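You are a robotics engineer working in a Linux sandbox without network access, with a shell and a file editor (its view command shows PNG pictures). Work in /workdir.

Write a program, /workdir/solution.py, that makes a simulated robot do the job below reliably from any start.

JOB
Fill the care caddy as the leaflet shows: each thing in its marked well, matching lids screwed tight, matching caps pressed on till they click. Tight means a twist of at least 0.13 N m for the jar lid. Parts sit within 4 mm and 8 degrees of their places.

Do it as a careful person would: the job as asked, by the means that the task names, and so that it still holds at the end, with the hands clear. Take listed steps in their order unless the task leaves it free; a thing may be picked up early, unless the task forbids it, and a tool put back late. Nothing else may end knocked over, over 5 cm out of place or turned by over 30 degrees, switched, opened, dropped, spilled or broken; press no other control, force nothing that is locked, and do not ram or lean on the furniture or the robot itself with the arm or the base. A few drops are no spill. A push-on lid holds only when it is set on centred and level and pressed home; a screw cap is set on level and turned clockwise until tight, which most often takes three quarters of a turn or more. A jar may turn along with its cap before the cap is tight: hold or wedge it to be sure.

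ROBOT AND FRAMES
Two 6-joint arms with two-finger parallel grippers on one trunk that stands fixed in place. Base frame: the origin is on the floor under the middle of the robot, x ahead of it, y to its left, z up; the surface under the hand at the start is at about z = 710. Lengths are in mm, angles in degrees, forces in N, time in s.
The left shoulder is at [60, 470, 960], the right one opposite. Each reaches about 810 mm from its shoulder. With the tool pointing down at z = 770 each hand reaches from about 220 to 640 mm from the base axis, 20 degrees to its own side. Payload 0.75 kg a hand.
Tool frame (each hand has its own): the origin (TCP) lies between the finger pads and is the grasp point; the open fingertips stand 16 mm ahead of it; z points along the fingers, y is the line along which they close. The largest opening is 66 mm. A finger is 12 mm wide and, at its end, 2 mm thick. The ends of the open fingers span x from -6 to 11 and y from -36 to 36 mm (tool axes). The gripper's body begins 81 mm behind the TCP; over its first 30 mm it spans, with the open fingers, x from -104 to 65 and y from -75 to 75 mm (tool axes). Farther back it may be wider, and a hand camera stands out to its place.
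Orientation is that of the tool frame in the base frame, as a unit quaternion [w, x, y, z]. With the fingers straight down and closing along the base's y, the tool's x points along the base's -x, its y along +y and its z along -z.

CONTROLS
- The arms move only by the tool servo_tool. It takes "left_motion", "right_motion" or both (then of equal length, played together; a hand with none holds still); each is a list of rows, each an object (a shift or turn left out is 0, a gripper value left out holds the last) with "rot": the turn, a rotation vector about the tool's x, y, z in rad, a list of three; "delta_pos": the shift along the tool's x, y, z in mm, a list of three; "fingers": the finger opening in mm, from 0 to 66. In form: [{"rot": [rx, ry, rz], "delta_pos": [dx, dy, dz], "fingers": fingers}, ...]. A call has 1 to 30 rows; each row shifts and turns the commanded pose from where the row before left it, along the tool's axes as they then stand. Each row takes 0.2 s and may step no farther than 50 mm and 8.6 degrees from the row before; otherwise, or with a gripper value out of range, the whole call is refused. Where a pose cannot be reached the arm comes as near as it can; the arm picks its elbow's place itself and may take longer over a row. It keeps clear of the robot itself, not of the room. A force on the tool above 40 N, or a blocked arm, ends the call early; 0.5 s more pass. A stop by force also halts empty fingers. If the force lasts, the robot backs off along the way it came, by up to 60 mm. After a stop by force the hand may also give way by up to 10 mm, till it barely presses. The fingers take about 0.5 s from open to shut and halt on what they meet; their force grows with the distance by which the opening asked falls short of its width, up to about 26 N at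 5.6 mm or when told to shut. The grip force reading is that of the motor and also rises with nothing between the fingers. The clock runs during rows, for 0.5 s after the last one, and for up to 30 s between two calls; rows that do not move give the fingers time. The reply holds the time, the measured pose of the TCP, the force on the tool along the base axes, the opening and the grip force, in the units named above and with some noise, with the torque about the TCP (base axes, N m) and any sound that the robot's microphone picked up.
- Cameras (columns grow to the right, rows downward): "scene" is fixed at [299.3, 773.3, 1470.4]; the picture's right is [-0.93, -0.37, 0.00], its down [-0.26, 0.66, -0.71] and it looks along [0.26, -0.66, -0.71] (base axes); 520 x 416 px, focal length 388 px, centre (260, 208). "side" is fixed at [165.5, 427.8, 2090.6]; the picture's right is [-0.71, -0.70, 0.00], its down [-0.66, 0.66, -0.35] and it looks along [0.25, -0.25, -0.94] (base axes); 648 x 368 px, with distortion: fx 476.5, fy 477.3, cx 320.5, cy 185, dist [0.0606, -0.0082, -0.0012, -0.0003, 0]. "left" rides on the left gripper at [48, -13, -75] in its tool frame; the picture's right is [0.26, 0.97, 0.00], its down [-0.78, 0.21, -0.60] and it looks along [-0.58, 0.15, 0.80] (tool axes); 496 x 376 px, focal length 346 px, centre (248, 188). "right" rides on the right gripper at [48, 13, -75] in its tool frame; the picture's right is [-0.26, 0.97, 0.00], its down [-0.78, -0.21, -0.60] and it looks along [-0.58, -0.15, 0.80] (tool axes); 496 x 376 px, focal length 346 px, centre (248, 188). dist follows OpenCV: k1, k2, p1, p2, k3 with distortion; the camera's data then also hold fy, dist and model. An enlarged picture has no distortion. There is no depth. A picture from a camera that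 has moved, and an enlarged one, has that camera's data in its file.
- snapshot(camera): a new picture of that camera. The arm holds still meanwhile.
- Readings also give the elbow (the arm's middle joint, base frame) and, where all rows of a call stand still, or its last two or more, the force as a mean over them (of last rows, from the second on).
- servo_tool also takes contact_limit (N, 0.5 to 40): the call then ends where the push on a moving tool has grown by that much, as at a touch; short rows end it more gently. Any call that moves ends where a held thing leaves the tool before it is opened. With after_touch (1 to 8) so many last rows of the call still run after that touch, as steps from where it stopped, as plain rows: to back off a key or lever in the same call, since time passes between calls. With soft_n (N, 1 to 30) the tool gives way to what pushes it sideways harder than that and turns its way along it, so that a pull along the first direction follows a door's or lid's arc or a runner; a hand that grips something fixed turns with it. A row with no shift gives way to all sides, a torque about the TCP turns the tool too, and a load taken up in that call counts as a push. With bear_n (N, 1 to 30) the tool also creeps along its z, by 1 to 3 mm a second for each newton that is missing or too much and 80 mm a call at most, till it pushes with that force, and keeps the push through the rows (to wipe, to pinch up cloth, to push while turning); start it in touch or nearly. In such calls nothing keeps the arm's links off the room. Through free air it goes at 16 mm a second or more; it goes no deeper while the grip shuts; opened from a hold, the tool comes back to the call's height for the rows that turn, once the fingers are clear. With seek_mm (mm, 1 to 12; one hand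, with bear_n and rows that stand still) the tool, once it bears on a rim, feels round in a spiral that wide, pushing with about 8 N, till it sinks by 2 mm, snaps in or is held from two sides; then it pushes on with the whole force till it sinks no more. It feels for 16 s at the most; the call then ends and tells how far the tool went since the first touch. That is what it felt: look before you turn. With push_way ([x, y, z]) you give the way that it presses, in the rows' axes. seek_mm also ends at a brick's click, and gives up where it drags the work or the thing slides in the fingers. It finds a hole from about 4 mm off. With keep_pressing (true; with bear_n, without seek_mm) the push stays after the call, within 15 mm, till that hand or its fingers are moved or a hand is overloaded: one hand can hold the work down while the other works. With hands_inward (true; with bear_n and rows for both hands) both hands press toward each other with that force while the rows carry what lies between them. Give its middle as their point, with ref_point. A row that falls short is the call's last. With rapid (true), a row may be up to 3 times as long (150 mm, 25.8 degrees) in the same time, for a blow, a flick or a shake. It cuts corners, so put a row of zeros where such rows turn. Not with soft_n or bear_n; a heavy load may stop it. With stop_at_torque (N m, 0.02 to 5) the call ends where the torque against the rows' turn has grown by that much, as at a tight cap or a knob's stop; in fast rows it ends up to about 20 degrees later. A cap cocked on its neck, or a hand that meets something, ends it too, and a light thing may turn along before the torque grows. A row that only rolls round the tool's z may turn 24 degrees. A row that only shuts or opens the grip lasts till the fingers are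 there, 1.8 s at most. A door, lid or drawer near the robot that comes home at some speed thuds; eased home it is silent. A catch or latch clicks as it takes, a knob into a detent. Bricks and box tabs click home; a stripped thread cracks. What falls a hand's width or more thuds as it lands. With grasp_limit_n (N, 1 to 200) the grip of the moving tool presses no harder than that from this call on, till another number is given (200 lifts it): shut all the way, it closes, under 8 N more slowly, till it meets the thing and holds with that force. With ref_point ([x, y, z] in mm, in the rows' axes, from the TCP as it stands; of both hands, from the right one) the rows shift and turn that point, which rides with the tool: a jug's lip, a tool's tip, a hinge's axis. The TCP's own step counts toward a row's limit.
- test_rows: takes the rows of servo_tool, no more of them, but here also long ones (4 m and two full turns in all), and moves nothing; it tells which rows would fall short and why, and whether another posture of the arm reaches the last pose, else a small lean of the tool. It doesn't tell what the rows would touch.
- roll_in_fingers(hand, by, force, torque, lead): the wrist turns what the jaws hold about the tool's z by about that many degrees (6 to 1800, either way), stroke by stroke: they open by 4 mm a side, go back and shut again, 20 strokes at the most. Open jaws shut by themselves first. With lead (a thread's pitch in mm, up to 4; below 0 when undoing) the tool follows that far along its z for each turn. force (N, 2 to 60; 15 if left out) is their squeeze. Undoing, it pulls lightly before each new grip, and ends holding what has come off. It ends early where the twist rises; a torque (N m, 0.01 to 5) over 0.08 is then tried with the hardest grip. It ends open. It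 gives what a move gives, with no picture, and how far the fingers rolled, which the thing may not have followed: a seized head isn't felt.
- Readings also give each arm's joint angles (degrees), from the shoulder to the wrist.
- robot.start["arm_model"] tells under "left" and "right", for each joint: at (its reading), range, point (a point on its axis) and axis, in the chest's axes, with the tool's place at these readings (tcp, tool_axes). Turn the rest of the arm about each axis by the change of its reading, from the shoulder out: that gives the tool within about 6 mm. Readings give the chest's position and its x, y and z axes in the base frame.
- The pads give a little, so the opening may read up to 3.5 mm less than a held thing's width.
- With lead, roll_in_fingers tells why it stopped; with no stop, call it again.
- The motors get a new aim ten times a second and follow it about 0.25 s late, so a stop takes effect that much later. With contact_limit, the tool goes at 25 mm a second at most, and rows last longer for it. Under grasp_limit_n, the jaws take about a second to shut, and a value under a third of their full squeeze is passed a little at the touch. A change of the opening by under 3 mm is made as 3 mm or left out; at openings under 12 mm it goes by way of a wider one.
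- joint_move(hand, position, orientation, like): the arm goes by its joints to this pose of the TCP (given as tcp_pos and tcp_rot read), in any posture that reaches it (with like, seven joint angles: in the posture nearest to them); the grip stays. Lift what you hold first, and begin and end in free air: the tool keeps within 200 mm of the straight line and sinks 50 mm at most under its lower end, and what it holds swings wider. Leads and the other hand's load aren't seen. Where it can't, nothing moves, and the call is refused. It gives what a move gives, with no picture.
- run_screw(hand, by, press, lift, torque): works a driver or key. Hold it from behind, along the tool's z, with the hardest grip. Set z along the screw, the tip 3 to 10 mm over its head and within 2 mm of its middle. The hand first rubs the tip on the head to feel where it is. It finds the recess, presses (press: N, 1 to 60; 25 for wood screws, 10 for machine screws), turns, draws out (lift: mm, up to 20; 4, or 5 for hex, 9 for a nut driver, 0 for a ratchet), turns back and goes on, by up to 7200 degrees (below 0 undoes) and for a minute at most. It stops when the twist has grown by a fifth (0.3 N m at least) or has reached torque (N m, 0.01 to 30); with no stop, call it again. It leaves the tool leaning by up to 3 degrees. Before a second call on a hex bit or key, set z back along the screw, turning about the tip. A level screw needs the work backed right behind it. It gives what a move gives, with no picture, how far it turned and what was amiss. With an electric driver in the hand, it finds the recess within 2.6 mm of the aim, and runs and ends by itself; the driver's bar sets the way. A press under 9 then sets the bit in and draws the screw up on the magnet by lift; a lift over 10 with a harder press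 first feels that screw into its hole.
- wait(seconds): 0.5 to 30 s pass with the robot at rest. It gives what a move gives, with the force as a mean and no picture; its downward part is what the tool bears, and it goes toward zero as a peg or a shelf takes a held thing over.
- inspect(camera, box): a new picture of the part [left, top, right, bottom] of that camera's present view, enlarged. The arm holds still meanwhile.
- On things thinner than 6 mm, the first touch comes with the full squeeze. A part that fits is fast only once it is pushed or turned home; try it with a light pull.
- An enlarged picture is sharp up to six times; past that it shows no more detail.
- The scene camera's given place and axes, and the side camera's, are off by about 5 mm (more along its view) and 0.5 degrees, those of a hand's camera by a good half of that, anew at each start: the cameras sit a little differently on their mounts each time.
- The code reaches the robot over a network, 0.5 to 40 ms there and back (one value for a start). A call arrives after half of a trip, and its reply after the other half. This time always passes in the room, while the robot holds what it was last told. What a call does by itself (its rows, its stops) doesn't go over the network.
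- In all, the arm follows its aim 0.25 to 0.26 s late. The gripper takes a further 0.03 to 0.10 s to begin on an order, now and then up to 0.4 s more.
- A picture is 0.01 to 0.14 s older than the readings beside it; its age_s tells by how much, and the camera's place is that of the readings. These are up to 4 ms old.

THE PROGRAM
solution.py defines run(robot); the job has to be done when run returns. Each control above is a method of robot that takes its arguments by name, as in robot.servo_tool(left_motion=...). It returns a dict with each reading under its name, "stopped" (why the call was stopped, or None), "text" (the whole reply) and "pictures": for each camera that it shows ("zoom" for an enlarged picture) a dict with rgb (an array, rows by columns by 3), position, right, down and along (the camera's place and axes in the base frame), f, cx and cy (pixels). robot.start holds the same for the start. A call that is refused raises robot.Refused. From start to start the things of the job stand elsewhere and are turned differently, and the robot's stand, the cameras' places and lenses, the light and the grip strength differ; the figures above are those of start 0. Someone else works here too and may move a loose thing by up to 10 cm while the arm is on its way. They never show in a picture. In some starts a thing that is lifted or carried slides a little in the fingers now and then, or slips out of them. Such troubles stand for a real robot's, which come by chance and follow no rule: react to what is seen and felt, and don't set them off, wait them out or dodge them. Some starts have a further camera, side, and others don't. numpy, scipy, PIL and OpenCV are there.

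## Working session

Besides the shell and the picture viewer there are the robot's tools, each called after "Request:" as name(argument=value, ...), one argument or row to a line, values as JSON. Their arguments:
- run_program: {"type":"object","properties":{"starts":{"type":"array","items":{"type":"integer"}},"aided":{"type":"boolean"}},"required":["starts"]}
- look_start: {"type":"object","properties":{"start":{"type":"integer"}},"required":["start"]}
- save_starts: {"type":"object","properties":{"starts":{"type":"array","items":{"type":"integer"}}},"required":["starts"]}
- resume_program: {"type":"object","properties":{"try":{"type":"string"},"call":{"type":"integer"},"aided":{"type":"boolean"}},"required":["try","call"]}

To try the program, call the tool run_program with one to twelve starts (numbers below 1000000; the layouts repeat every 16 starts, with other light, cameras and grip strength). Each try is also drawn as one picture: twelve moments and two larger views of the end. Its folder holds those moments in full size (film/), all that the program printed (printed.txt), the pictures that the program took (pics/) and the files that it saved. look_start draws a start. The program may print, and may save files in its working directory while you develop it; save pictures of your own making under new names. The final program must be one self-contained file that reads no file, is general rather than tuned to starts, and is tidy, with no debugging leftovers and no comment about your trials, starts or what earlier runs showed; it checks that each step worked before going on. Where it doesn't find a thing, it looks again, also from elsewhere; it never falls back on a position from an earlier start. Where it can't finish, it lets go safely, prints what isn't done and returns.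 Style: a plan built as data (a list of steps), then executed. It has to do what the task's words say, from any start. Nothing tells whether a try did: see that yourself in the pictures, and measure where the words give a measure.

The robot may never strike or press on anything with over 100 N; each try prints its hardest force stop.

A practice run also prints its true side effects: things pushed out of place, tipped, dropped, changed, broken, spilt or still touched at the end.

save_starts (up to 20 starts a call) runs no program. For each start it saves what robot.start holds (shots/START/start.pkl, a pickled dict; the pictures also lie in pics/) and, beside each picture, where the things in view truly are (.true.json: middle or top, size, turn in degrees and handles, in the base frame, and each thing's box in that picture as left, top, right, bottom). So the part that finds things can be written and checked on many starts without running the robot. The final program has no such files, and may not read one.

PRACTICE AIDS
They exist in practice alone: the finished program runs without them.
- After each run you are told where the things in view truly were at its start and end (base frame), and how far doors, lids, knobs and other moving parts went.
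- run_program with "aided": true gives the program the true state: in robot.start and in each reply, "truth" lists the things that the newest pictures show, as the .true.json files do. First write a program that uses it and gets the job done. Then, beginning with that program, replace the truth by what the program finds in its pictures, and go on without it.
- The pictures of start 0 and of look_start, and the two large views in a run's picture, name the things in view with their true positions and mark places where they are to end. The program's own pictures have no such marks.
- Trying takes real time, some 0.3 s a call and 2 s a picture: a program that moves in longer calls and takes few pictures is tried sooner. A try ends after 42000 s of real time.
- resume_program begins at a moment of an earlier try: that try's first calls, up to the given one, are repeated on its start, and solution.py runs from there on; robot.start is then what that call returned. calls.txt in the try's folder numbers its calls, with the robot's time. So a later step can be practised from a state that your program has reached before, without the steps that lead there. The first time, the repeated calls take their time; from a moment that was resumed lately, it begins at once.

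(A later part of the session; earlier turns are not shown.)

```bash
cd /workdir && sed -n 520,960p solution.py
```

```text
        """Come down toward pose T step by step; returns whether the tool came to bear on something above the floor."""
        idle = np.clip(self.force[2], 2.0, 5.0)
        for _ in range(25):
            height = self.miss(T, point)[2]
            if height < floor + 1:
                break
            self.steer(T, point, min(4, height - floor + 1))
            if self.force[2] > idle + push:
                return True
        return False

    def press(self, T, point, floor, limit):
        """Push down, keeping the point over its place, till it clicks, sinks to the floor or meets the limit."""
        for _ in range(40):
            if self.clicked or self.force[2] > limit or self.miss(T, point)[2] < floor:
                break
            self.steer(T, point, 3)

    def ease(self):
        """Stop pushing, so that the hand does not jump when it lets go."""
        self.play([self.q + self.lag / 2, self.q])

    def set_fingers(self, width, **options):
        self.play([self.q + self.lag] * 2, width, **options)

    def rest(self, seconds=0.5):
        before = self.q + self.lag
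        self.read(self.robot.wait(seconds=seconds))
        self.lag = before - self.q


def camera_pose(picture):
    U, _, Vt = np.linalg.svd(np.c_[picture["right"], picture["down"], picture["along"]])
    return pose(picture["position"], U @ Vt)


def finger_corners(width, side, margin=0.0):
    """Corners of one finger and of its carriage, in the tool frame."""
    sections = [(16, -1.5, 9, 2), (0, -8, 13.5, 9), (-20, -16, 18, 19), (-36, -22, 27, 25), (-50, -27, 29, 27),
                (-60, -24, 22, 27), (-73, -24, 22, 27)]
    return np.array([(x, side * (width / 2 + y), z + (margin if z == 16 else 0))
                     for z, low, high, thick in sections
                     for x in (low - margin, high + margin)
                     for y in ((16 - z) * 0.06 - margin, thick + margin)])


def box_points(x, y, z, step=18.0):
    axes = [np.linspace(low, high, 2 + int((high - low) / step)) for low, high in (x, y, z)]
    return np.array(list(product(*axes)))


BODY = np.concatenate([box_points((-27, 24), (-79, 79), (-104, -69)),      # rail
                       box_points((-112, -51), (-29, 29), (-139, -86)),    # spare camera
                       box_points((39, 71), (-27, 27), (-98, -66)),        # hand camera
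                       box_points((-38, 38), (-38, 38), (-200, -135), 40)])


def hand_points(width):
    """Points all over the gripper, in the tool frame."""
    corners = np.concatenate([finger_corners(width, side).reshape(-1, 2, 2, 3) for side in (-1, 1)], 2)
    sections = np.concatenate([corners, (corners[1:] + corners[:-1]) / 2])
    return np.r_[sections.reshape(-1, 3), sections.mean(1).reshape(-1, 3), BODY]


# ---------------------------------------------------------------- pictures

def log_colour(rgb):
    """Red against green, blue against green, and brightness; exposure shifts only the last."""
    L = np.log(np.asarray(rgb, np.float32) + 10)
    return np.stack([L[..., 0] - L[..., 1], L[..., 2] - L[..., 1], L.mean(-1)], -1)


def sample(image, pixels, nearest=False):
    """Values of an image at an array of pixels; zero outside it."""
    flat = np.asarray(pixels, np.float32).reshape(-1, 2)
    rows = -(-len(flat) // 1024)
    grid = np.resize(flat, (max(rows, 1), 1024, 2)) if len(flat) > 1024 else flat[None]
    if not len(flat):
        return np.zeros(pixels.shape[:-1] + image.shape[2:], image.dtype)
    values = cv2.remap(image, grid, None, cv2.INTER_NEAREST if nearest else cv2.INTER_LINEAR)
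    return values.reshape(-1, *image.shape[2:])[:len(flat)].reshape(pixels.shape[:-1] + image.shape[2:])


class View:
    """A picture from a hand's camera, which stands where the arm's calibration puts it."""

    def __init__(self, picture, arm):
        self.raw, self.f = picture["rgb"], picture["f"]
        self.centre = np.array([picture["cx"], picture["cy"]]) - 0.5
        self.arm, self.q, self.width = arm, arm.q, arm.width
        self.develop()
        self.place()

    def develop(self):
        self.rgb, self.paints = cv2.transform(self.raw, np.diag(self.arm.gain)), {}

    def place(self):
        self.tool = self.arm.tool_at(self.q)
        self.T = self.tool @ self.arm.mount
        self.eye = self.T[:3, 3]
        self.clear = np.ones(self.rgb.shape[:2], np.uint8)
        for side in (-1, 1):
            corners = finger_corners(self.width, side, 1.5).reshape(-1, 4, 3)
            for pair in zip(corners, corners[1:]):
                self.blot(self.clear, apply(self.tool, np.concatenate(pair)))

    def blot(self, mask, points, value=0):
        """Paint the convex hull of the points into a mask."""
        P = apply(inverse(self.T), points)
        if (P[:, 2] > 2).any():
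            pixels = P[:, :2] / np.maximum(P[:, 2:], 2) * self.f + self.centre
            cv2.fillConvexPoly(mask, cv2.convexHull(np.int32(np.round(np.clip(pixels, -2e4, 2e4)))), value)

    def project(self, points):
        P = apply(inverse(self.T), points)
        return np.where(P[..., 2:] > 5, P[..., :2] / np.maximum(P[..., 2:], 5) * self.f + self.centre, -1e4)

    def sees(self, points):
        return sample(self.clear, self.project(points), True) > 0

    def across(self, points, ways):
        """Pixels of points on edges that run along ways, and the edges' normals in the picture."""
        pixels = self.project(points)
        along = unit(self.project(points + 0.1 * ways) - pixels)
        return pixels, along[..., ::-1] * [1, -1]

    def slopes(self, T, points, normals):
        """How the points of a body move along their normals in the picture as T is nudged."""
        M = inverse(self.T) @ T
        P = apply(M, points)
        pull = np.c_[normals, -np.sum(normals * P[:, :2], 1) / P[:, 2]] * self.f / P[:, 2:] @ M[:3, :3]
        return np.c_[pull, np.cross(points, pull)]

    def from_above(self, image, T, scale, half):
        """The plane z = 0 of frame T drawn flat, x to the right and y upward, scale pixels to the mm."""
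        K = np.array([[self.f, 0, self.centre[0]], [0, self.f, self.centre[1]], [0, 0, 1]])
        plane = (inverse(self.T) @ T)[:3][:, [0, 1, 3]] @ [[1 / scale, 0, -half[0]], [0, -1 / scale, half[1]], [0, 0, 1]]
        size = int(2 * half[0] * scale), int(2 * half[1] * scale)
        flat = cv2.warpPerspective(image, K @ plane, size, flags=cv2.INTER_LINEAR | cv2.WARP_INVERSE_MAP)
        flat[plane[2, 0] * np.arange(size[0]) + plane[2, 1] * np.arange(size[1])[:, None] + plane[2, 2] < 5] = 0
        return flat

    @cached_property
    def grain(self):
        """The direction of edges, as the cosine and sine of twice their normal's angle, and their strength; all times 1000."""
        L = cv2.GaussianBlur(np.log(self.rgb + np.float32(20)), (0, 0), 0.8)
        gx, gy = cv2.Sobel(L, cv2.CV_32F, 1, 0, scale=1 / 8), cv2.Sobel(L, cv2.CV_32F, 0, 1, scale=1 / 8)
        xx, xy, yy = (gx * gx).mean(2), (gx * gy).mean(2), (gy * gy).mean(2)
        G = np.stack([xx - yy, 2 * xy, xx + yy], -1) / (xx + yy + 0.025 ** 2)[..., None]
        return np.int16(1000 * cv2.GaussianBlur(G, (0, 0), 1.0))

    @cached_property
    def standout(self):
        """How much each pixel differs from its wider surroundings, from 0 to 255."""
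        around = cv2.resize(cv2.medianBlur(cv2.pyrDown(self.rgb), 55), self.rgb.shape[1::-1])
        difference = (log_colour(cv2.blur(self.rgb, (3, 3))) - log_colour(around)) * np.float32([2, 2, 1])
        return np.uint8(255 * np.clip(norm(difference) / 0.25 - 0.3, 0, 1))

    def likeness(self, paint):
        """How much each pixel looks like the paint, from 0 to 255; a shine may bleach it, and a channel may be clipped."""
        if paint not in self.paints:
            red, blue, brightness, spread = PAINTS[paint]
            rgb, ratios = np.float32(cv2.blur(self.rgb, (3, 3))), np.exp([red, 0, blue])
            clipped = rgb > 247 * np.minimum(self.arm.gain, 1)
            glare = clipped.any(-1)
            guides = clipped[glare] | clipped[glare][:, 1:2] | [False, True, False]   # green is best, while it holds
            due = ((rgb[glare] + 10) / ratios * guides).max(-1, keepdims=True) * ratios - 10
            rgb[glare] = np.where(clipped[glare], due, rgb[glare])
            L = log_colour(rgb)
            tint, seen = np.float32([red, blue]) - NEUTRAL, L[..., :2] - NEUTRAL
            share = np.clip(seen @ tint / (tint @ tint + 1e-3), 0.65, 1.25)
            off = norm(seen - share[..., None] * tint) / (0.07 + 0.08 * norm(tint))
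            dim = np.maximum(np.abs(L[..., 2] - brightness) - spread, 0) / 0.15
            likeness = np.uint8(255 * np.exp(-0.5 * (off ** 2 + dim ** 2)))
            self.paints = {name: self.paints[name] for name in ("pale", "dull") if name in self.paints}
            self.paints[paint] = cv2.morphologyEx(likeness, cv2.MORPH_CLOSE, np.ones((7, 7)))   # fills lettering
        return self.paints[paint]


def edge_offsets(view, pixels, normals, reach, contrast=None):
    """Along each normal, the offset to the best edge within reach, and that edge's strength.

    With contrast, an edge counts only as far as the colour changes that way across it.
    """
    s = np.arange(-reach - 2, reach + 2.1, 0.5)
    lines = pixels[:, None] + s[:, None] * normals[:, None]
    side = normals[:, None, ::-1] * [1, -1]
    profile = np.mean([sample(view.rgb, lines + k * side) for k in (-1, 0, 1)], 0)
    slope = gaussian_filter1d(profile, 1.5, 1, order=1)
    strength = norm(slope) if contrast is None else np.sum(slope * contrast[:, None], 2)
    peak = np.zeros(strength.shape, bool)
    peak[:, 3:-3] = (strength[:, 3:-3] >= strength[:, 2:-4]) & (strength[:, 3:-3] > strength[:, 4:-2])
    k = np.clip(np.argmax(peak * np.sqrt(np.maximum(strength, 0)) * np.exp(-0.5 * (s / reach) ** 2), 1), 1, len(s) - 2)
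    i = np.arange(len(k))
    a, b, c = strength[i, k - 1], strength[i, k], strength[i, k + 1]
    offsets = s[k] + 0.25 * np.clip((a - c) / np.minimum(a - 2 * b + c, -1e-6), -1, 1)
    level = profile[i, k].mean(1) + 25
    return offsets, np.where(peak[i, k], b / level, 0)


# ---------------------------------------------------------------- the caddy as a landmark

def loop_points(u, v, a, b, round_off, step=3.0):
    """Points and outward normals along a rectangle (less its corners), or a circle if round_off is None."""
    if round_off is None:
        angles = np.arange(0, 2 * np.pi, step / a)
        N = np.c_[np.cos(angles), np.sin(angles), 0 * angles]
        return N * a + [u, v, 0], N
    P, N = [], []
    for sign in (-1, 1):
        for x in np.linspace(round_off - a, a - round_off, 1 + int(2 * a / step)):
            P.append((u + x, v + sign * b, 0))
            N.append((0, sign, 0))
        for y in np.linspace(round_off - b, b - round_off, 1 + int(2 * b / step)):
            P.append((u + sign * a, v + y, 0))
            N.append((sign, 0, 0))
    return np.array(P, float), np.array(N, float)


class CaddyTop:
    """The wells, labels and border on the caddy's top, as edges to track and as a picture to search for."""

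    HALF = np.array([178, 108])

    def __init__(self):
        drawing = np.full((8 * self.HALF[1], 8 * self.HALF[0], 3), (65, 70, 75), np.uint8)
        loops = []

        def add(kind, u, v, a, b, round_off, inside, outside=WOOD):
            P, N = loop_points(u, v, a, b, round_off)
            loops.append((P, N, np.tile(unit(np.subtract(outside, inside)), (len(P), 1)), np.full(len(P), kind)))
            middle, half = 4 * (self.HALF + [u, -v]), 4 * np.array([a, b])
            if round_off is None:
                cv2.circle(drawing, np.int32(middle), int(half[0]), inside, -1)
            else:
                cv2.rectangle(drawing, np.int32(middle - half), np.int32(middle + half), inside, -1)

        add("border", 0, 0, 168, 98, 14, WOOD, (70, 70, 70))
        for part in PARTS.values():
            if part.well:
                (u, v), (a, b) = part.well, part.shape.half[:2] + WELL_PLAY
                add("well", u, v, a, b, None if part.shape.round else 3, (90, 60, 28))
                add("label", u, v - b - 7.2, {BOTTLE: 22, DAUBER: 16}.get(part.shape, 23), 4.5, 1.5,
                    LABEL_PAINT[part.colour])
        self.points, self.normals, self.contrast, self.kind = (np.concatenate(x) for x in zip(*loops))
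        small = cv2.resize(drawing, None, fx=0.125, fy=0.125, interpolation=cv2.INTER_AREA)
        self.pattern = self.details(small, np.ones(small.shape[:2], np.float32))

    @staticmethod
    def details(rgb, valid):
        F, valid = log_colour(rgb) * np.float32([1, 1, 0.7]), valid.astype(np.float32)
        around = cv2.GaussianBlur(F * valid[..., None], (0, 0), 5) / (cv2.GaussianBlur(valid, (0, 0), 5)[..., None] + 1e-3)
        return np.clip(F - around, -0.4, 0.4) * valid[..., None]

    def search(self, view, T, reach, turns):
        """The pose of the top, within reach of T and turned by one of turns, that best fits the picture."""
        best = (-np.inf, T)
        for turn in turns:
            C = T @ pose(R=rot_z(turn))
            half = self.HALF + reach
            flat = view.from_above(view.rgb, C, 0.5, half)
            valid = view.from_above(view.clear * 255, C, 0.5, half) > 250
            _, score, _, at = cv2.minMaxLoc(cv2.matchTemplate(self.details(flat, valid), self.pattern, cv2.TM_CCORR))
            if score > best[0]:
                best = (score, C @ pose([2 * at[0] - reach, reach - 2 * at[1], 0]))
        return best

    def edges(self, view, T):
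        """The edge points as the eye sees them, and how far each can be trusted."""
        eye = apply(inverse(T), view.eye)
        toward = np.sum((eye - self.points) * self.normals, 1)
        well, P = self.kind == "well", self.points.copy()
        P[well] += np.where(toward[well, None] > eye[2], WELL_BEVEL * self.normals[well], -WELL_BEVEL * UP)
        return P, np.where(well, 0.3, 1.0) * ((self.kind != "border") | (toward < 0))

    def fit(self, view, T, reaches, prior, hidden):
        """Refine the pose of the top; returns it, what the picture tells of it, and how many edges showed and were met."""
        start, zoom = T, view.f / 346
        points, trust = self.edges(view, T)
        use = (trust > 0) & view.sees(apply(T, points))
        use[use] = ~hidden(apply(T, points[use]))
        if use.sum() < 25:
            return T, np.zeros((6, 6)), 0, 0
        points, trust, out, contrast = points[use], trust[use], self.normals[use], self.contrast[use]
        for reach in reaches:
            pixels, normals = view.across(apply(T, points), np.cross(out, UP) @ T[:3, :3].T)
            normals *= np.sign(np.sum((view.project(apply(T, points + 0.1 * out)) - pixels) * normals, 1))[:, None]
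            offsets, strength = edge_offsets(view, pixels, normals, reach * zoom, contrast)
            found = pixels + offsets[:, None] * normals
            for _ in range(3):
                miss = np.sum((found - view.project(apply(T, points))) * normals, 1) / zoom
                weight = trust * (strength > 0.012) / (1 + (5 * miss / reach) ** 2) * 0.5
                J = view.slopes(T, points, normals) / zoom
                H = J.T @ (J * weight[:, None])
                T = nudged(T, np.linalg.solve(H + prior, J.T @ (weight * miss) - prior @ step_between(start, T)))
        met = (np.abs(miss) < 0.8) & (strength > 0.012)
        return T, H, len(met), met.sum()


class Calibration:
    """A Kalman filter over both arms' errors and the caddy's place, fed with views of the caddy."""

    ARM_DOUBT = np.r_[4, 4, 2, 1, 0.6, 0.6, 3, 2, 4, 2.5, 2.5, 2.5, np.radians([0.3] * 3)]
    MODEL_DOUBT = np.r_[0.3, 0.3, 0.4, np.radians([0.07] * 3)]

    def __init__(self, arms):
        self.arms, self.top = arms, CaddyTop()
        self.place = None   # x, y and yaw of the caddy
        self.P = np.diag(np.r_[self.ARM_DOUBT, self.ARM_DOUBT, 0, 0, 0] ** 2)

    @property
    def caddy(self):
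        return pose([*self.place[:2], CADDY_TOP], rot_z(self.place[2]))

    def restart(self, T):
        self.place = np.array([T[0, 3], T[1, 3], heading(T[:3, 0])])
        self.P[30:], self.P[:, 30:] = 0, 0
        self.loosen(25, 6)

    def loosen(self, shift, turn):
        self.P[30:, 30:] += np.diag(np.square([shift, shift, turn]))

    def slopes(self, arm, q):
        """How the caddy's pose as the arm's camera sees it changes with the filter's state, and its own scatter."""
        C, camera = self.caddy, arm.tool_at(q) @ arm.mount
        _, points, axes = arm.chain(q + arm.errors[3:9])
        here, R, degree = C[:3, 3], camera[:3, :3], math.radians(1)
        shift = np.r_[np.eye(3), np.zeros((3, 3))]
        joints = np.r_[np.cross(axes, here - points - arm.errors[:3]).T, axes.T] * degree
        mount = np.c_[shift @ R, np.r_[np.cross(R.T, here - camera[:3, 3]).T, R]]
        J, first = np.zeros((6, 33)), 15 * self.arms.index(arm)
        J[:, first:first + 15] = -np.c_[shift, joints, mount]
        J[0, 30], J[1, 31], J[5, 32] = 1, 1, degree
        own = np.kron(np.eye(2), C[:3, :3].T)
        scatter = own @ mount * self.MODEL_DOUBT
        return own @ J, scatter @ scatter.T

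    def worth(self, arm, q):
        """How much a view of the caddy from there would tell; nothing if it is too slanted."""
        if unit((arm.tool_at(q) @ arm.mount - self.caddy)[:3, 3])[2] < 0.55:
            return 0.0
        J, scatter = self.slopes(arm, q)
        return np.linalg.slogdet(J @ self.P @ J.T + scatter)[1] - np.linalg.slogdet(scatter)[1]

    def update(self, view, hidden):
        """Use a view of the caddy; returns whether it is where it was thought to be, or None if too little shows."""
        J, scatter = self.slopes(view.arm, view.q)
        doubt = J @ self.P @ J.T + scatter
        T, spread = self.caddy, math.sqrt(np.trace(doubt[:2, :2]) + 120 ** 2 * doubt[5, 5])
        if spread > 8:
            T = self.top.search(view, T, 60, range(-12, 13, 2))[1]
        if spread > 3:
            prior, reaches, least = np.linalg.inv(9 * doubt), (14, 10, 8, 6, 4, 3, 2, 2), 150 if spread > 8 else 70
        else:
            prior, reaches, least = np.linalg.inv(4 * doubt), (6, 4, 3, 2, 2), 30
        T, H, shown, met = self.top.fit(view, T, reaches, prior, hidden)
        if met < max(0.6 * shown, least):
            return None if 0.6 * shown < least else False
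        noise = np.linalg.inv(H + 1e-3 * prior) + scatter
        start = self.state
        seen = inverse(view.T) @ T
        for _ in range(3):
            J = self.slopes(view.arm, view.q)[0]
            miss = step_between(self.caddy, view.T @ seen) + J @ (self.state - start)
            S = J @ self.P @ J.T + noise
            gain = self.P @ J.T @ np.linalg.inv(S)
            self.state = start + gain @ miss
            view.place()
        surprise = miss @ np.linalg.solve(S, miss)
        if surprise > 40:
            self.state = start
            view.place()
            return False
        self.P = self.P - gain @ S @ gain.T
        return True

    def balance(self, arm, views):
        """Set a camera's gains by the mat, which is the bluer half of what lies around the caddy."""
        ring = apply(self.caddy, loop_points(0, 0, *CADDY.half[:2] + 24, 0)[0] + (MAT - CADDY_TOP) * UP)
        seen = np.concatenate([sample(cv2.blur(view.raw, (5, 5)), view.project(ring[view.sees(ring)])) for view in views])
        blue = (seen[:, 2] + 5.0) / (seen[:, 0] + 5.0)
        arm.gain = MAT_PAINT / trim_mean(seen[blue >= np.median(blue)], 0.3)
        for view in views:
            view.develop()

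    @property
    def state(self):
        return np.r_[self.arms[0].errors, self.arms[1].errors, self.place]

    @state.setter
    def state(self, x):
        self.arms[0].errors, self.arms[1].errors, self.place = x[:15], x[15:30], x[30:]


# ---------------------------------------------------------------- what stands where

COMPASS = np.array([rot_z(45 * k)[:2, 0] for k in range(8)]).T


class Thing:
    """A part of the kit; T is its pose, or None while that is not known."""

    def __init__(self, name, part):
        self.name = name
        self.shape, self.colour, self.well, self.host = part
        self.T = None
        self.former = pose([450, 70, MAT])   # its last pose before it was lost
        self.placed = self.done = False   # at its goal; and also screwed, pressed or pushed home
        self.sought = True   # no search for it is due
        self.losses = 0   # how often it has been lost since it was last in a hand
        self.turned = 0   # how far a lid has been screwed on

    @property
    def middle(self):
        return apply(self.T, self.shape.middle)

    @property
    def tilt_doubt(self):
        """How well its tilt is known: one that rests flat has an axis upright, or lies on its round side."""
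        rise = np.abs(self.T[2, :3])
        return 0.3 if rise.max() > 0.9995 or (self.shape.round and rise[2] < 0.03) else 2.0

    def lose(self):
        self.former = self.former if self.T is None else self.T
        self.T, self.placed, self.done, self.sought = None, False, False, False
        self.losses += 1

    def paint(self, name):
        return self.colour if name in ("own", "inside") else name


class World:
    """The mat, the caddy and the parts, and how they are found in pictures."""

    def __init__(self, calibration):
        self.calibration = calibration
        self.things = {name: Thing(name, part) for name, part in PARTS.items()}
        self.mat = None

    @property
    def caddy(self):
```

```bash
cd /workdir && sed -n 960,1400p solution.py
```

```text
    def caddy(self):
        return shifted(self.calibration.caddy, (MAT - CADDY_TOP) * UP)

    def solids(self, but=()):
        """Shape and pose of the caddy and of each part whose place is known."""
        known = [(t.shape, t.T) for t in self.things.values() if t.T is not None and t not in but]
        return known if CADDY in but else known + [(CADDY, self.caddy)]

    def furniture(self):
        return [(shape, self.mat @ T) for shape, T in FURNITURE] + [PLATFORM]

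    def filled(self, things):
        """Shape and pose of the caddy and of these parts at their goals."""
        return [(CADDY, self.caddy), *((thing.shape, self.goal(thing)) for thing in things)]

    def loose(self):
        """The parts that are known to stand about."""
        return [thing for thing in self.things.values() if thing.T is not None and not thing.placed]

    def goal(self, thing):
        if thing.host:
            return self.goal(self.things[thing.host]) @ pose(SEAT[thing.shape] * UP)
        return self.calibration.caddy @ pose([*thing.well, -WELL_DEPTH])

    def track_caddy(self, view):
        """Update the caddy's place from a view, allowing that it was nudged; what is in it moves along."""
        calibration, doubt = self.calibration, self.calibration.P.copy()
        for shift, turn in ((0, 0), (3, 0.8), (25, 6)):
            calibration.loosen(shift, turn)
            seen = calibration.update(view, lambda points: self.hidden(view, points, [CADDY]))
            if seen is not False:
                break
        if not seen:
            calibration.P = doubt
        for thing in self.things.values():
            if thing.placed:
                thing.T = self.goal(thing)
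        return seen

    def level(self, points):
        """The height of the top that lies under each point."""
        on_mat = (np.abs(apply(inverse(self.mat), points)[..., :2]) < MAT_HALF).all(-1)
        on_caddy = (np.abs(apply(inverse(self.caddy), points)[..., :2]) < CADDY.half[:2]).all(-1)
        return np.where(on_caddy, CADDY_TOP, np.where(on_mat, MAT, TABLE))

    def hidden(self, view, points, but=(), margin=1.0):
        """Which points the eye cannot see for other things."""
        covered = np.zeros(len(points), bool)
        way = unit(view.eye - points)
        for shape, T in self.solids(but):
            to = apply(T, shape.middle) - points
            along = np.maximum(np.sum(to * way, 1), 0)
            near = ~covered & (norm(to - along[:, None] * way) < norm(shape.half))
            if near.any():
                back = inverse(T)
                covered[near] = shape.hides(apply(back, points[near]), apply(back, view.eye),
                                            -0.3 if shape is CADDY else margin)
        return covered

    def find_mat(self, views):
        best = (0.0, None)
        for turn in np.arange(-2, 2.1, 0.5):
            T, half = pose([500, 50, MAT], rot_z(turn)), np.array([300, 640])
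            seen = [view.from_above(view.clear * 255, T, 0.5, half) > 250 for view in views]
            blue = sum(s * (view.from_above(view.likeness("mat"), T, 0.5, half) - 110.0) for view, s in zip(views, seen))
            votes = np.float32(blue / np.maximum(sum(seen), 1))
            _, score, _, at = cv2.minMaxLoc(cv2.matchTemplate(votes, np.ones(np.int32(MAT_HALF[::-1]), np.float32), cv2.TM_CCORR))
            if score > best[0]:
                corner = np.array([2 * at[0] - 1 - half[0], half[1] - 2 * at[1] + 1])
                best = (score, T @ pose([*corner + MAT_HALF * [1, -1], 0]))
        if best[1] is None:
            raise Trouble("the mat was not found")
        self.mat = best[1]

    # Fitting a part's shape to pictures

    def outline(self, thing, T, view):
        """The points of the part's outline that this view shows, with their pixels and normals there."""
        shape = thing.shape
        seen = shape.outline(apply(inverse(T), view.eye))
        points = apply(T, shape.edge_points[seen])
        shown = view.sees(points)
        shown[shown] = ~self.hidden(view, points[shown], [thing])
        seen = seen[shown]
        return (shape.edge_points[seen], shape.edge_lengths[seen],
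                *view.across(points[shown], shape.edge_ways[seen] @ T[:3, :3].T))

    def scores(self, thing, T, views, shifts=np.zeros((1, 3))):
        """How well edges and colours bear out the part at pose T, for each shift of it."""
        shape, middle = thing.shape, apply(T, thing.shape.middle)
        edge, colour, length, area = np.zeros(len(shifts)), np.zeros(len(shifts)), 0.0, 0.0
        for view in views:
            moves = (view.project(middle + shifts) - view.project(middle))[:, None]
            _, lengths, pixels, normals = self.outline(thing, T, view)
            doubled = np.c_[normals[:, 0] ** 2 - normals[:, 1] ** 2, 2 * normals[:, 0] * normals[:, 1]]
            outward = normals * np.sign(np.sum((pixels - view.project(middle)) * normals, 1))[:, None]
            sides = lengths[:, None] * np.maximum(outward @ COMPASS, 0) ** 4
            along = np.sum(sample(view.grain, pixels + moves)[..., :2] * doubled, 2) / 1000 @ sides / (sides.sum(0) + 0.1)
            worth = np.minimum(sides.sum(0), 10)
            edge += np.sqrt(np.maximum(along, 0)) @ worth
            length += worth.sum()
            eye = apply(inverse(T), view.eye)
            weight = np.sum(unit(eye - shape.skin) * shape.normals[shape.skin_faces], 1)
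            skin = apply(T, shape.skin)
            shown = (weight > 0.2) & (shape.skin_paints != "any") & view.sees(skin)
            shown[shown] = ~shape.hides(shape.skin[shown], eye) & ~self.hidden(view, skin[shown], [thing])
            weight *= np.where(shape.skin_paints == "own", 1, 0.4)
            for paint in set(shape.skin_paints[shown]):
                these = shown & (shape.skin_paints == paint)
                likeness = view.likeness(thing.paint(paint))
                colour += sample(likeness, view.project(skin[these]) + moves) @ weight[these] / 255
            area += weight[shown].sum()
        return (edge / (length + 3)) ** 2, colour / (area + 5)

    def fit(self, thing, T, views, prior, reaches=(4, 2.5, 1.5)):
        """Pull the part's outline onto the edges in the views; prior tells how firmly T holds."""
        start = T
        for reach in reaches:
            marks = []
            for view in views:
                points, lengths, pixels, normals = self.outline(thing, T, view)
                if len(points) > 3:
                    scale = view.f / norm(apply(T, thing.shape.middle) - view.eye)
                    offsets, strength = edge_offsets(view, pixels, normals, max(reach * scale, 2))
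                    trust = lengths / 12 * strength / (strength + 0.02) / (0.1 + (0.6 / scale) ** 2)
                    marks.append((view, points, normals, pixels + offsets[:, None] * normals, scale, trust))
            for _ in range(3):
                H, pull = prior.copy(), -prior @ step_between(start, T)
                for view, points, normals, found, scale, trust in marks:
                    miss = np.sum((found - view.project(apply(T, points))) * normals, 1) / scale
                    weight = trust / (1 + (2.5 * miss / reach) ** 2) ** 2
                    J = view.slopes(T, points, normals) / scale
                    H += J.T @ (J * weight[:, None])
                    pull += J.T @ (weight * miss)
                T = nudged(T, np.linalg.solve(H, pull))
        return T

    def fit_resting(self, thing, T, views, shift, turn):
        """Fit a part within these shifts and turns from T, and turn it end for end if its looks say so."""
        shape = thing.shape
        T = self.fit(thing, T, views, firmness(T, shift, turn, pivot=shape.middle))
        if self.is_reversed(thing, T, views):
            T = T @ pose(shape.height * UP, rot_x(180))
            T = self.fit(thing, T, views, firmness(T, shift, turn, pivot=shape.middle))
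        return T

    def is_reversed(self, thing, T, views):
        """Whether the part at pose T shows its bristles, its lettering or its hollow at the wrong end."""
        if thing.shape in ROUGH:
            rough, plain = (self.roughness(thing, T, views, *zone) for zone in ROUGH[thing.shape])
            return rough < plain - 0.1
        if thing.shape.hollow and abs(T[2, 2]) > 0.5:
            shades = self.rim_shades(thing, T, views)
            if len(shades) > 15:
                return (np.median(shades) > 0.17) == (T[2, 2] > 0)
        before = thing.former if thing.T is None else thing.T
        return thing.shape.hollow and T[:3, 2] @ before[:3, 2] < -0.5   # one that rolls keeps its axis

    def roughness(self, thing, T, views, height, half):
        """How rough the part's skin looks, from 0 to 1, in a box of these half sizes at that height."""
        shape, total, area = thing.shape, 1.0, 2.0
        normals, skin = shape.normals[shape.skin_faces], apply(T, shape.skin)
        zone = (np.abs(shape.skin - height * UP) < half).all(1)
        for view in views:
            weight = np.sum(unit(apply(inverse(T), view.eye) - shape.skin) * normals, 1)
            shown = zone & (weight > 0.25) & view.sees(skin)
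            shown[shown] = ~self.hidden(view, skin[shown], [thing])
            total += sample(view.grain, view.project(skin[shown]))[:, 2] / 1000 @ weight[shown]
            area += weight[shown].sum()
        return total / area

    def rim_shades(self, thing, T, views):
        """All round the upper end of a lid or cap: how much darker it is inside than where a rim would be."""
        top, shades = T[2, 2] > 0, []
        circle = loop_points(0, 0, 1, 1, None, 0.17)[0]
        rings = apply(T, np.array([circle * (thing.shape.hollow + out) for out in (1.5, -2)]) + top * thing.shape.height * UP)
        for view in views:
            facing = unit(view.eye - rings[0]) @ T[:3, 2] * (1 if top else -1)
            shown = view.sees(rings).all(0) & ~self.hidden(view, rings[0], [thing]) & (facing > 0.4)
            rim, inside = log_colour(sample(view.rgb, view.project(rings)))[:, shown, 2]
            shades.extend(rim - inside)
        return shades

    def resting(self, shape, R, place):
        """The poses in which a part may rest with its middle over the place: flat, or tipped over the mat's edge."""
        place = np.r_[place[:2], MAT]
        flat, here = shape.lying(R, place, max(self.level(place), MAT)), apply(inverse(self.mat), place)
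        beyond = np.abs(here[:2]) - MAT_HALF
        k = np.argmax(beyond)
        if beyond[k] < -4 or self.level(place) == CADDY_TOP:
            return [flat]
        out, corners = self.mat[:3, k] * np.sign(here[k]), apply(flat, shape.corners)
        foot = (corners[corners[:, 2] < MAT + 2] - place) @ out + beyond[k]
        poses = [flat] if beyond[k] < 4 else []
        if foot.min() < 3 and foot.max() > 10:
            tip, rise = 0.0, apply(flat, shape.middle)[2] - MAT
            for _ in range(4):
                tip = math.atan2(MAT - TABLE, max(foot.max() * math.cos(tip) - rise * math.sin(tip), 0.8 * np.ptp(foot) / 2))
            poses.append(shape.lying(rot(np.cross(UP, out) * tip) @ R, place, TABLE))
        if foot.min() > -3 or not poses:
            poses.append(shape.lying(R, place, TABLE))
        return poses

    def settle(self, thing, R, place, views):
        """The best score and pose of a part that rests near the place with about these axes."""
        best = (0.0, None)
        for T in self.resting(thing.shape, R, place):
            tipped = angle_between(T[2, :3], R[2]) > 1
            T = self.fit_resting(thing, T, views, [8, 8, 0.7], [2 if tipped else 0.2] * 2 + [12])
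            score = self.score(thing, T, views)
            if score > best[0]:
                best = (score, T)
        return best

    def seeds(self, thing, paint, views, height, around, radius, levels):
        """Free places over tops of these levels where the paint stands out at that height in most views, and how much."""
        T, half = pose([*around[:2], height]), np.broadcast_to(radius, 2)
        rows, columns = np.indices(half[::-1])
        places = apply(T, np.stack([2 * columns - half[0], half[1] - 2 * rows, 0 * rows], -1))
        votes, voters = 0.0, 0.2
        for view in views:
            steep = 1 / (1 + ((places[0, :, 0] - view.eye[0]) ** 2 + (places[:, :1, 1] - view.eye[1]) ** 2)
                         / (view.eye[2] - height) ** 2) ** 2
            weight = np.float32(steep) * (view.from_above(view.clear * 255, T, 0.5, half) > 250)
            votes = votes + weight * view.from_above(cv2.multiply(view.likeness(paint), view.standout, scale=1 / 255), T, 0.5, half)
            voters = voters + weight
        free = self.in_reach(places) & np.isin(self.level(places), levels)
        for shape, S in self.solids([thing, CADDY]) + self.furniture()[1:]:
            middle = apply(S, shape.middle)
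            near = norm((places - middle)[..., :2]) < norm(shape.half)
            free[near] &= shape.distance(apply(inverse(S), places[near] + UP * (middle[2] - height))) > 2
        votes = cv2.GaussianBlur(np.float32(votes / voters * free), (0, 0), 0.3 * thing.shape.half[:2].mean())
        peaks = free & (votes == cv2.dilate(votes, np.ones((13, 13)))) & (votes > max(10, 0.3 * votes.max()))
        return best_first(zip(votes[peaks], places[peaks]))[:14 if paint in ("black", "dull") else 4]

    def in_reach(self, places):
        x, y, _ = np.moveaxis(apply(inverse(self.mat), places), -1, 0)
        return (x < MAT_HALF[0] + 45) & (np.abs(y) < MAT_HALF[1] + 150) & (places[..., 0] > 180)

    def guesses(self, thing, poses, views, shifts, rate=lambda edge, colour: (edge + 0.05) * colour):
        """The score of each pose at its best shift, and that shifted pose; the best come first."""
        scores = [rate(*self.scores(thing, T, views, shifts)) for T in poses]
        return best_first((score.max(), shifted(T, shifts[score.argmax()])) for score, T in zip(scores, poses))

    def search(self, thing, views, around, radius, way, on_caddy=False):
        """The best score and pose of the part within the radius, lying in this way."""
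        shape, (rest, period), guesses = thing.shape, way, []
        turns = [rot_z(yaw) @ rest for yaw in range(0, max(period, 1), 15)]
        shifts = lattice(max(15, 0.9 * shape.half[0]), 1.2 + shape.half[0] / 30, [0])
        for paint, patch in shape.patches.items():
            height = apply(shape.lying(rest, (0, 0), CADDY_TOP if on_caddy else MAT - 2), patch)[2]
            levels = [CADDY_TOP] if on_caddy else [TABLE, MAT]
            for _, seed in self.seeds(thing, thing.paint(paint), views, height, around, radius, levels):
                poses = [shape.lying(R, seed + R @ (shape.middle - patch), self.level(seed)) for R in turns]
                guesses += self.guesses(thing, poses, self.best_views(views, seed, 3), shifts)[:3]
        middles = [(T[:3, :3], apply(T, shape.middle)) for _, T in best_first(guesses)[:5]]
        return best_first([(0.0, None), *(self.settle(thing, R, at, self.best_views(views, at, 6)) for R, at in middles)])[0]

    def search_leaning(self, thing, views, around, radius):
        """The best score and pose of a part that may lean on something or stick in a well."""
        shape, patch, guesses, fits = thing.shape, thing.shape.patches["own"], [], [(0.0, None)]
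        turns = [rot_z(way) @ rot_x(tilt) @ rot_z(spin) for tilt in range(0, 181, 20)
                 for way in np.linspace(0, 360, 1 + int(17.5 * math.sin(math.radians(tilt))), endpoint=False)
                 for spin in np.arange(0, max(shape.period, 1), 22.5)]
        seeds = best_first(seed for height in range(726, 800, 12) for seed in self.seeds(
            thing, thing.colour, views, height, around, radius, [TABLE, MAT, CADDY_TOP]))
        for _ in range(3):
            if seeds:
                seed = seeds[0][1]
                poses = [pose(seed - R @ patch, R) for R in turns]
                guesses += self.guesses(thing, poses, self.best_views(views, seed, 3), lattice(18, 3.6, range(-18, 19, 6)))[:6]
                seeds = [(votes, place) for votes, place in seeds if norm(place - seed) > 30]
        for _, T in best_first(guesses)[:10]:
            near = self.best_views(views, apply(T, shape.middle), 6)
            T = self.fit(thing, T, near, firmness(T, [8] * 3, [12] * 3, pivot=shape.middle), (6, 4, 2.5))
            T = self.fit_resting(thing, T, near, [8] * 3, [12] * 3)
            if apply(T, shape.corners)[:, 2].min() > TABLE - 3:
                fits.append((self.score(thing, T, near) * (1 if self.is_borne(thing, T) else 0.5), T))
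        return best_first(fits)[0]

    def is_borne(self, thing, T):
        """Whether the part touches something on all sides of its middle, so that it can stay at pose T."""
        points = apply(T, np.r_[thing.shape.corners, thing.shape.skin])
        gaps = [shape.distance(apply(inverse(S), points)) for shape, S in self.solids([thing]) + self.furniture()]
        feet = points[np.min([points[:, 2] - TABLE, *gaps], 0) < 4] - apply(T, thing.shape.middle)
        return (feet[:, :2] @ COMPASS > -10).any(0).all()

    def refit(self, thing, view):
        """The pose of a resting part in a close view, which may show it some way off."""
        T, shape = thing.T, thing.shape
        T = self.fit_resting(thing, T, [view], [4, 4, 1], [thing.tilt_doubt] * 2 + [5])
        way = max(shape.rests(), key=lambda way: way[0][2] @ T[2, :3] if not shape.round else -abs(way[0][2, 2] - T[2, 2]))
        score, other = self.search(thing, [view], thing.middle, 50, way, self.level(thing.middle) == CADDY_TOP)
        return other if score > 1.15 * self.score(thing, T, [view]) + 0.02 else T

    def fit_held(self, thing, T, view, shift, swing):
        """The pose of a held part, within that shift and that swing about the pads from T."""
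        prior = firmness(T, [shift, 1, shift], [1.5, swing, 1.5], view.tool[:3, :3], apply(inverse(T) @ view.tool, PAD))
        return self.fit(thing, T, [view], prior, (3, 2, 1.2, 0.8))

    def search_held(self, thing, T, view):
        """The pose of a held part, which may have slid or swung far between the pads."""
        axes, pad = view.tool[:3, :3], apply(view.tool, PAD)
        shifts = np.array([(x, 0, z) for x in np.arange(-6, 6.1, 1.5) for z in (-1.5, 0, 1.5)]) @ axes.T
        down = unit(axes[2, 1] * axes[:, 1] - UP)
        poses = [shifted(pose(pad, rot(axes[:, 1] * math.radians(swing))) @ pose(-pad) @ T, slid * down)
                 for swing in range(-36, 37, 6) for slid in np.arange(-4.5, 0.8 * norm(thing.shape.half), 4.5)]
        guesses = self.guesses(thing, poses, [view], shifts, likely)
        fits = [self.fit_held(thing, T, view, 2, 2), *(self.fit_held(thing, S, view, 3, 4) for _, S in guesses[:3])]
        worth = np.array([self.shows(thing, S, [view]) for S in fits])
        worth[0] = 1.1 * worth[0] + 0.07   # most likely it has not moved
        return fits[worth.argmax()]

    def score(self, thing, T, views):
        """How well the views bear out the part at pose T; it cannot lie inside another part."""
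        edge, colour = self.scores(thing, T, views)
        skin = apply(T, thing.shape.skin)
        inside = np.any([shape.distance(apply(inverse(S), skin)) < -2 for shape, S in self.solids([thing, CADDY])], 0)
        return edge[0] * colour[0] * max(1 - 3 * inside.mean(), 0)

    def shows(self, thing, T, views):
        """How well close views bear out the part at pose T."""
        edge, colour = self.scores(thing, T, views)
        return likely(edge[0], colour[0])

    def shows_in_place(self, thing, views):
        """How well the views bear out the part at its goal; a lid may still stand higher."""
        rise = THREAD_RISE / 2 * (thing.shape is LID)
        goal = shifted(self.goal(thing), rise * UP)
        T = self.fit(thing, goal, views, firmness(goal, [2, 2, 1.5 + rise], [2, 2, 2]))
        score = self.shows(thing, T, views)
        if thing.shape is LID:
            score = 2 * (score - self.shows_open_jar(thing, views))
        return score * alike(T, goal, 4.5 + rise, 6)

    def shows_open_jar(self, lid, views):
        """How well the views bear out the lid's jar without it."""
        jar, T, lid.T = self.things[lid.host], lid.T, None
        score = self.shows(jar, self.goal(jar), views)
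        lid.T = T
        return score

    @staticmethod
    def best_views(views, point, count):
        """The views that show most of the space around the point, the nearer the better."""
        cloud = point + 20 * np.r_[np.eye(3), -np.eye(3)]
        worth = [view.sees(cloud).mean() ** 3 * unit(view.eye - point)[2] / norm(view.eye - point) for view in views]
        return [views[k] for k in np.argsort(worth)[::-1][:count] if worth[k] > 0.25 * max(worth)]


def best_first(scored):
    return sorted(scored, key=lambda pair: -pair[0])


def lattice(radius, step, heights):
    """Evenly spaced shifts within a radius, at these heights."""
    steps = step * np.arange(-(radius // step), radius // step + 1)
    return np.array([(x, y, z) for x, y, z in product(steps, steps, heights) if math.hypot(x, y) <= radius])


def likely(edge, colour):
    """The score in a close view, where glare, shade and exposure may change a colour beyond recognition."""
    return edge * (0.35 + 0.65 * colour)


def firmness(T, shift, turn, axes=np.eye(3), pivot=np.zeros(3)):
    """Weights that hold pose T within these shifts (mm) of its pivot and turns (degrees) about the axes."""
    own = np.kron(np.eye(2), axes.T @ T[:3, :3])
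    own[:3, 3:] = own[:3, :3] @ np.cross(np.eye(3), pivot).T
    return own.T @ np.diag(1 / np.r_[shift, np.radians(turn)] ** 2) @ own


# ---------------------------------------------------------------- choosing grasps

class Relief:
    """The height of everything on the table, as maps in which things are widened by several margins."""

    MARGINS = (1, 2, 4, 7, 11)
    CORNER, SIZE, FLOOR = np.array([0, -800]), np.array([950, 1750]), 700

    def __init__(self, solids):
        bands = []
        for shape, T in solids:
            rings = apply(T, shape.loops)
            for band in np.concatenate([rings[:-1], rings[1:]], 1):
                hull = cv2.convexHull(np.int32(np.round(band[:, :2] - self.CORNER)))
                bands.append((round(band[:, 2].max() - self.FLOOR), hull))
        self.maps = np.full((len(self.MARGINS), *self.SIZE[::-1]), TABLE - self.FLOOR, np.uint16)
        for height, hull in sorted(bands, key=lambda band: band[0]):
            for heights, margin in zip(self.maps, self.MARGINS):
                cv2.fillConvexPoly(heights, hull, height)
                cv2.polylines(heights, [hull], True, height, 2 * margin)

    def clearance(self, poses, points, above=2.0):
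        """For each pose, the widest margin that its points keep sideways from all they are not above."""
        counts = []
        for batch in np.array_split(poses.reshape(-1, 4, 4), 1 + poses.size // 4000):
            x, y, z = np.moveaxis(batch[:, :3, :3] @ points.T + batch[:, :3, 3:], 1, 0)
            x, y = (np.clip(np.int32(v - low + 0.5), 0, size - 1) for v, low, size in zip((x, y), self.CORNER, self.SIZE))
            counts.append((self.maps[:, y, x] < z - self.FLOOR - above).all(-1).sum(0))
        return np.r_[0, self.MARGINS][np.concatenate(counts)].reshape(poses.shape[:-2])

    def free_spots(self, radius):
        """Flat free places for setting a part down, spread over the space that both hands reach."""
        heights = self.maps[0, ::4, ::4] + self.FLOOR
        room = sum(4 * cv2.distanceTransform(np.uint8(heights == level), cv2.DIST_L2, 5) for level in (TABLE, MAT))
        y, x = 4 * np.indices(heights.shape) + self.CORNER[::-1, None, None]
        spots = set()
        for anchor in [(280, 0), (330, 0), (380, 0), *product((280, 330), (-70, 70)), *product((330,), (-170, 170, -300, 300, 420))]:
            worth = np.minimum(room, radius + 45) - 0.5 * np.hypot(x - anchor[0], y - anchor[1])
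            k = np.argmax(np.where((room > radius + 8) & (x > 255) & (x < 520), worth, -np.inf))
            spots.add((x.flat[k], y.flat[k], heights.flat[k]))
        return sorted(spots)


PAD = np.array([3.3, 0.0, 8.0])   # the middle of the pads, in the tool frame
TIPS = np.array([[-1.5, 0, 16], [9, 0, 16]])   # the corners of the fingertips
BACK, LOOK = pose([0, 0, -60]), pose([18, 0, -60])   # from a grasp: clear of the part, and with the part in full view
CLOSING = {"x": rot_z(90), "y": np.eye(3), "z": rot_x(90), "Z": rot_x(-90)}
Grasp = namedtuple("Grasp", "tool width cost")   # the tool's pose in the part's frame, and the part's width there
Hop = namedtuple("Hop", "arm grasp spin opening stop")   # stop: where the part is set down, or None for its goal


def grasps_of(shape):
    pad = PAD * [shape is not LID, 1, 1]   # a lid is turned about the wrist's own axis
    return [Grasp(pose(point, CLOSING[axis] @ rot_y(angle)) @ pose(-pad - depth * UP), width, extra + 0.15 * rank)
            for grips, depth, extra in ((shape.grips, 0, 0), (shape.nips, 4, 2))
            for rank, (axis, point, width) in enumerate(grips) for angle in range(0, 360, 5)]


def lean_of(tool):
    return np.degrees(np.arctan2(-tool[..., 2, 0], -tool[..., 2, 2]))


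class Planner:
    """Finds the next hop that takes a part toward a target: straight there, or by way of a free spot."""

    HOP_COST = 4.0

    def __init__(self, world, arms, thing, solids=None):
        self.world, self.arms, self.thing, self.shape = world, arms, thing, thing.shape
```

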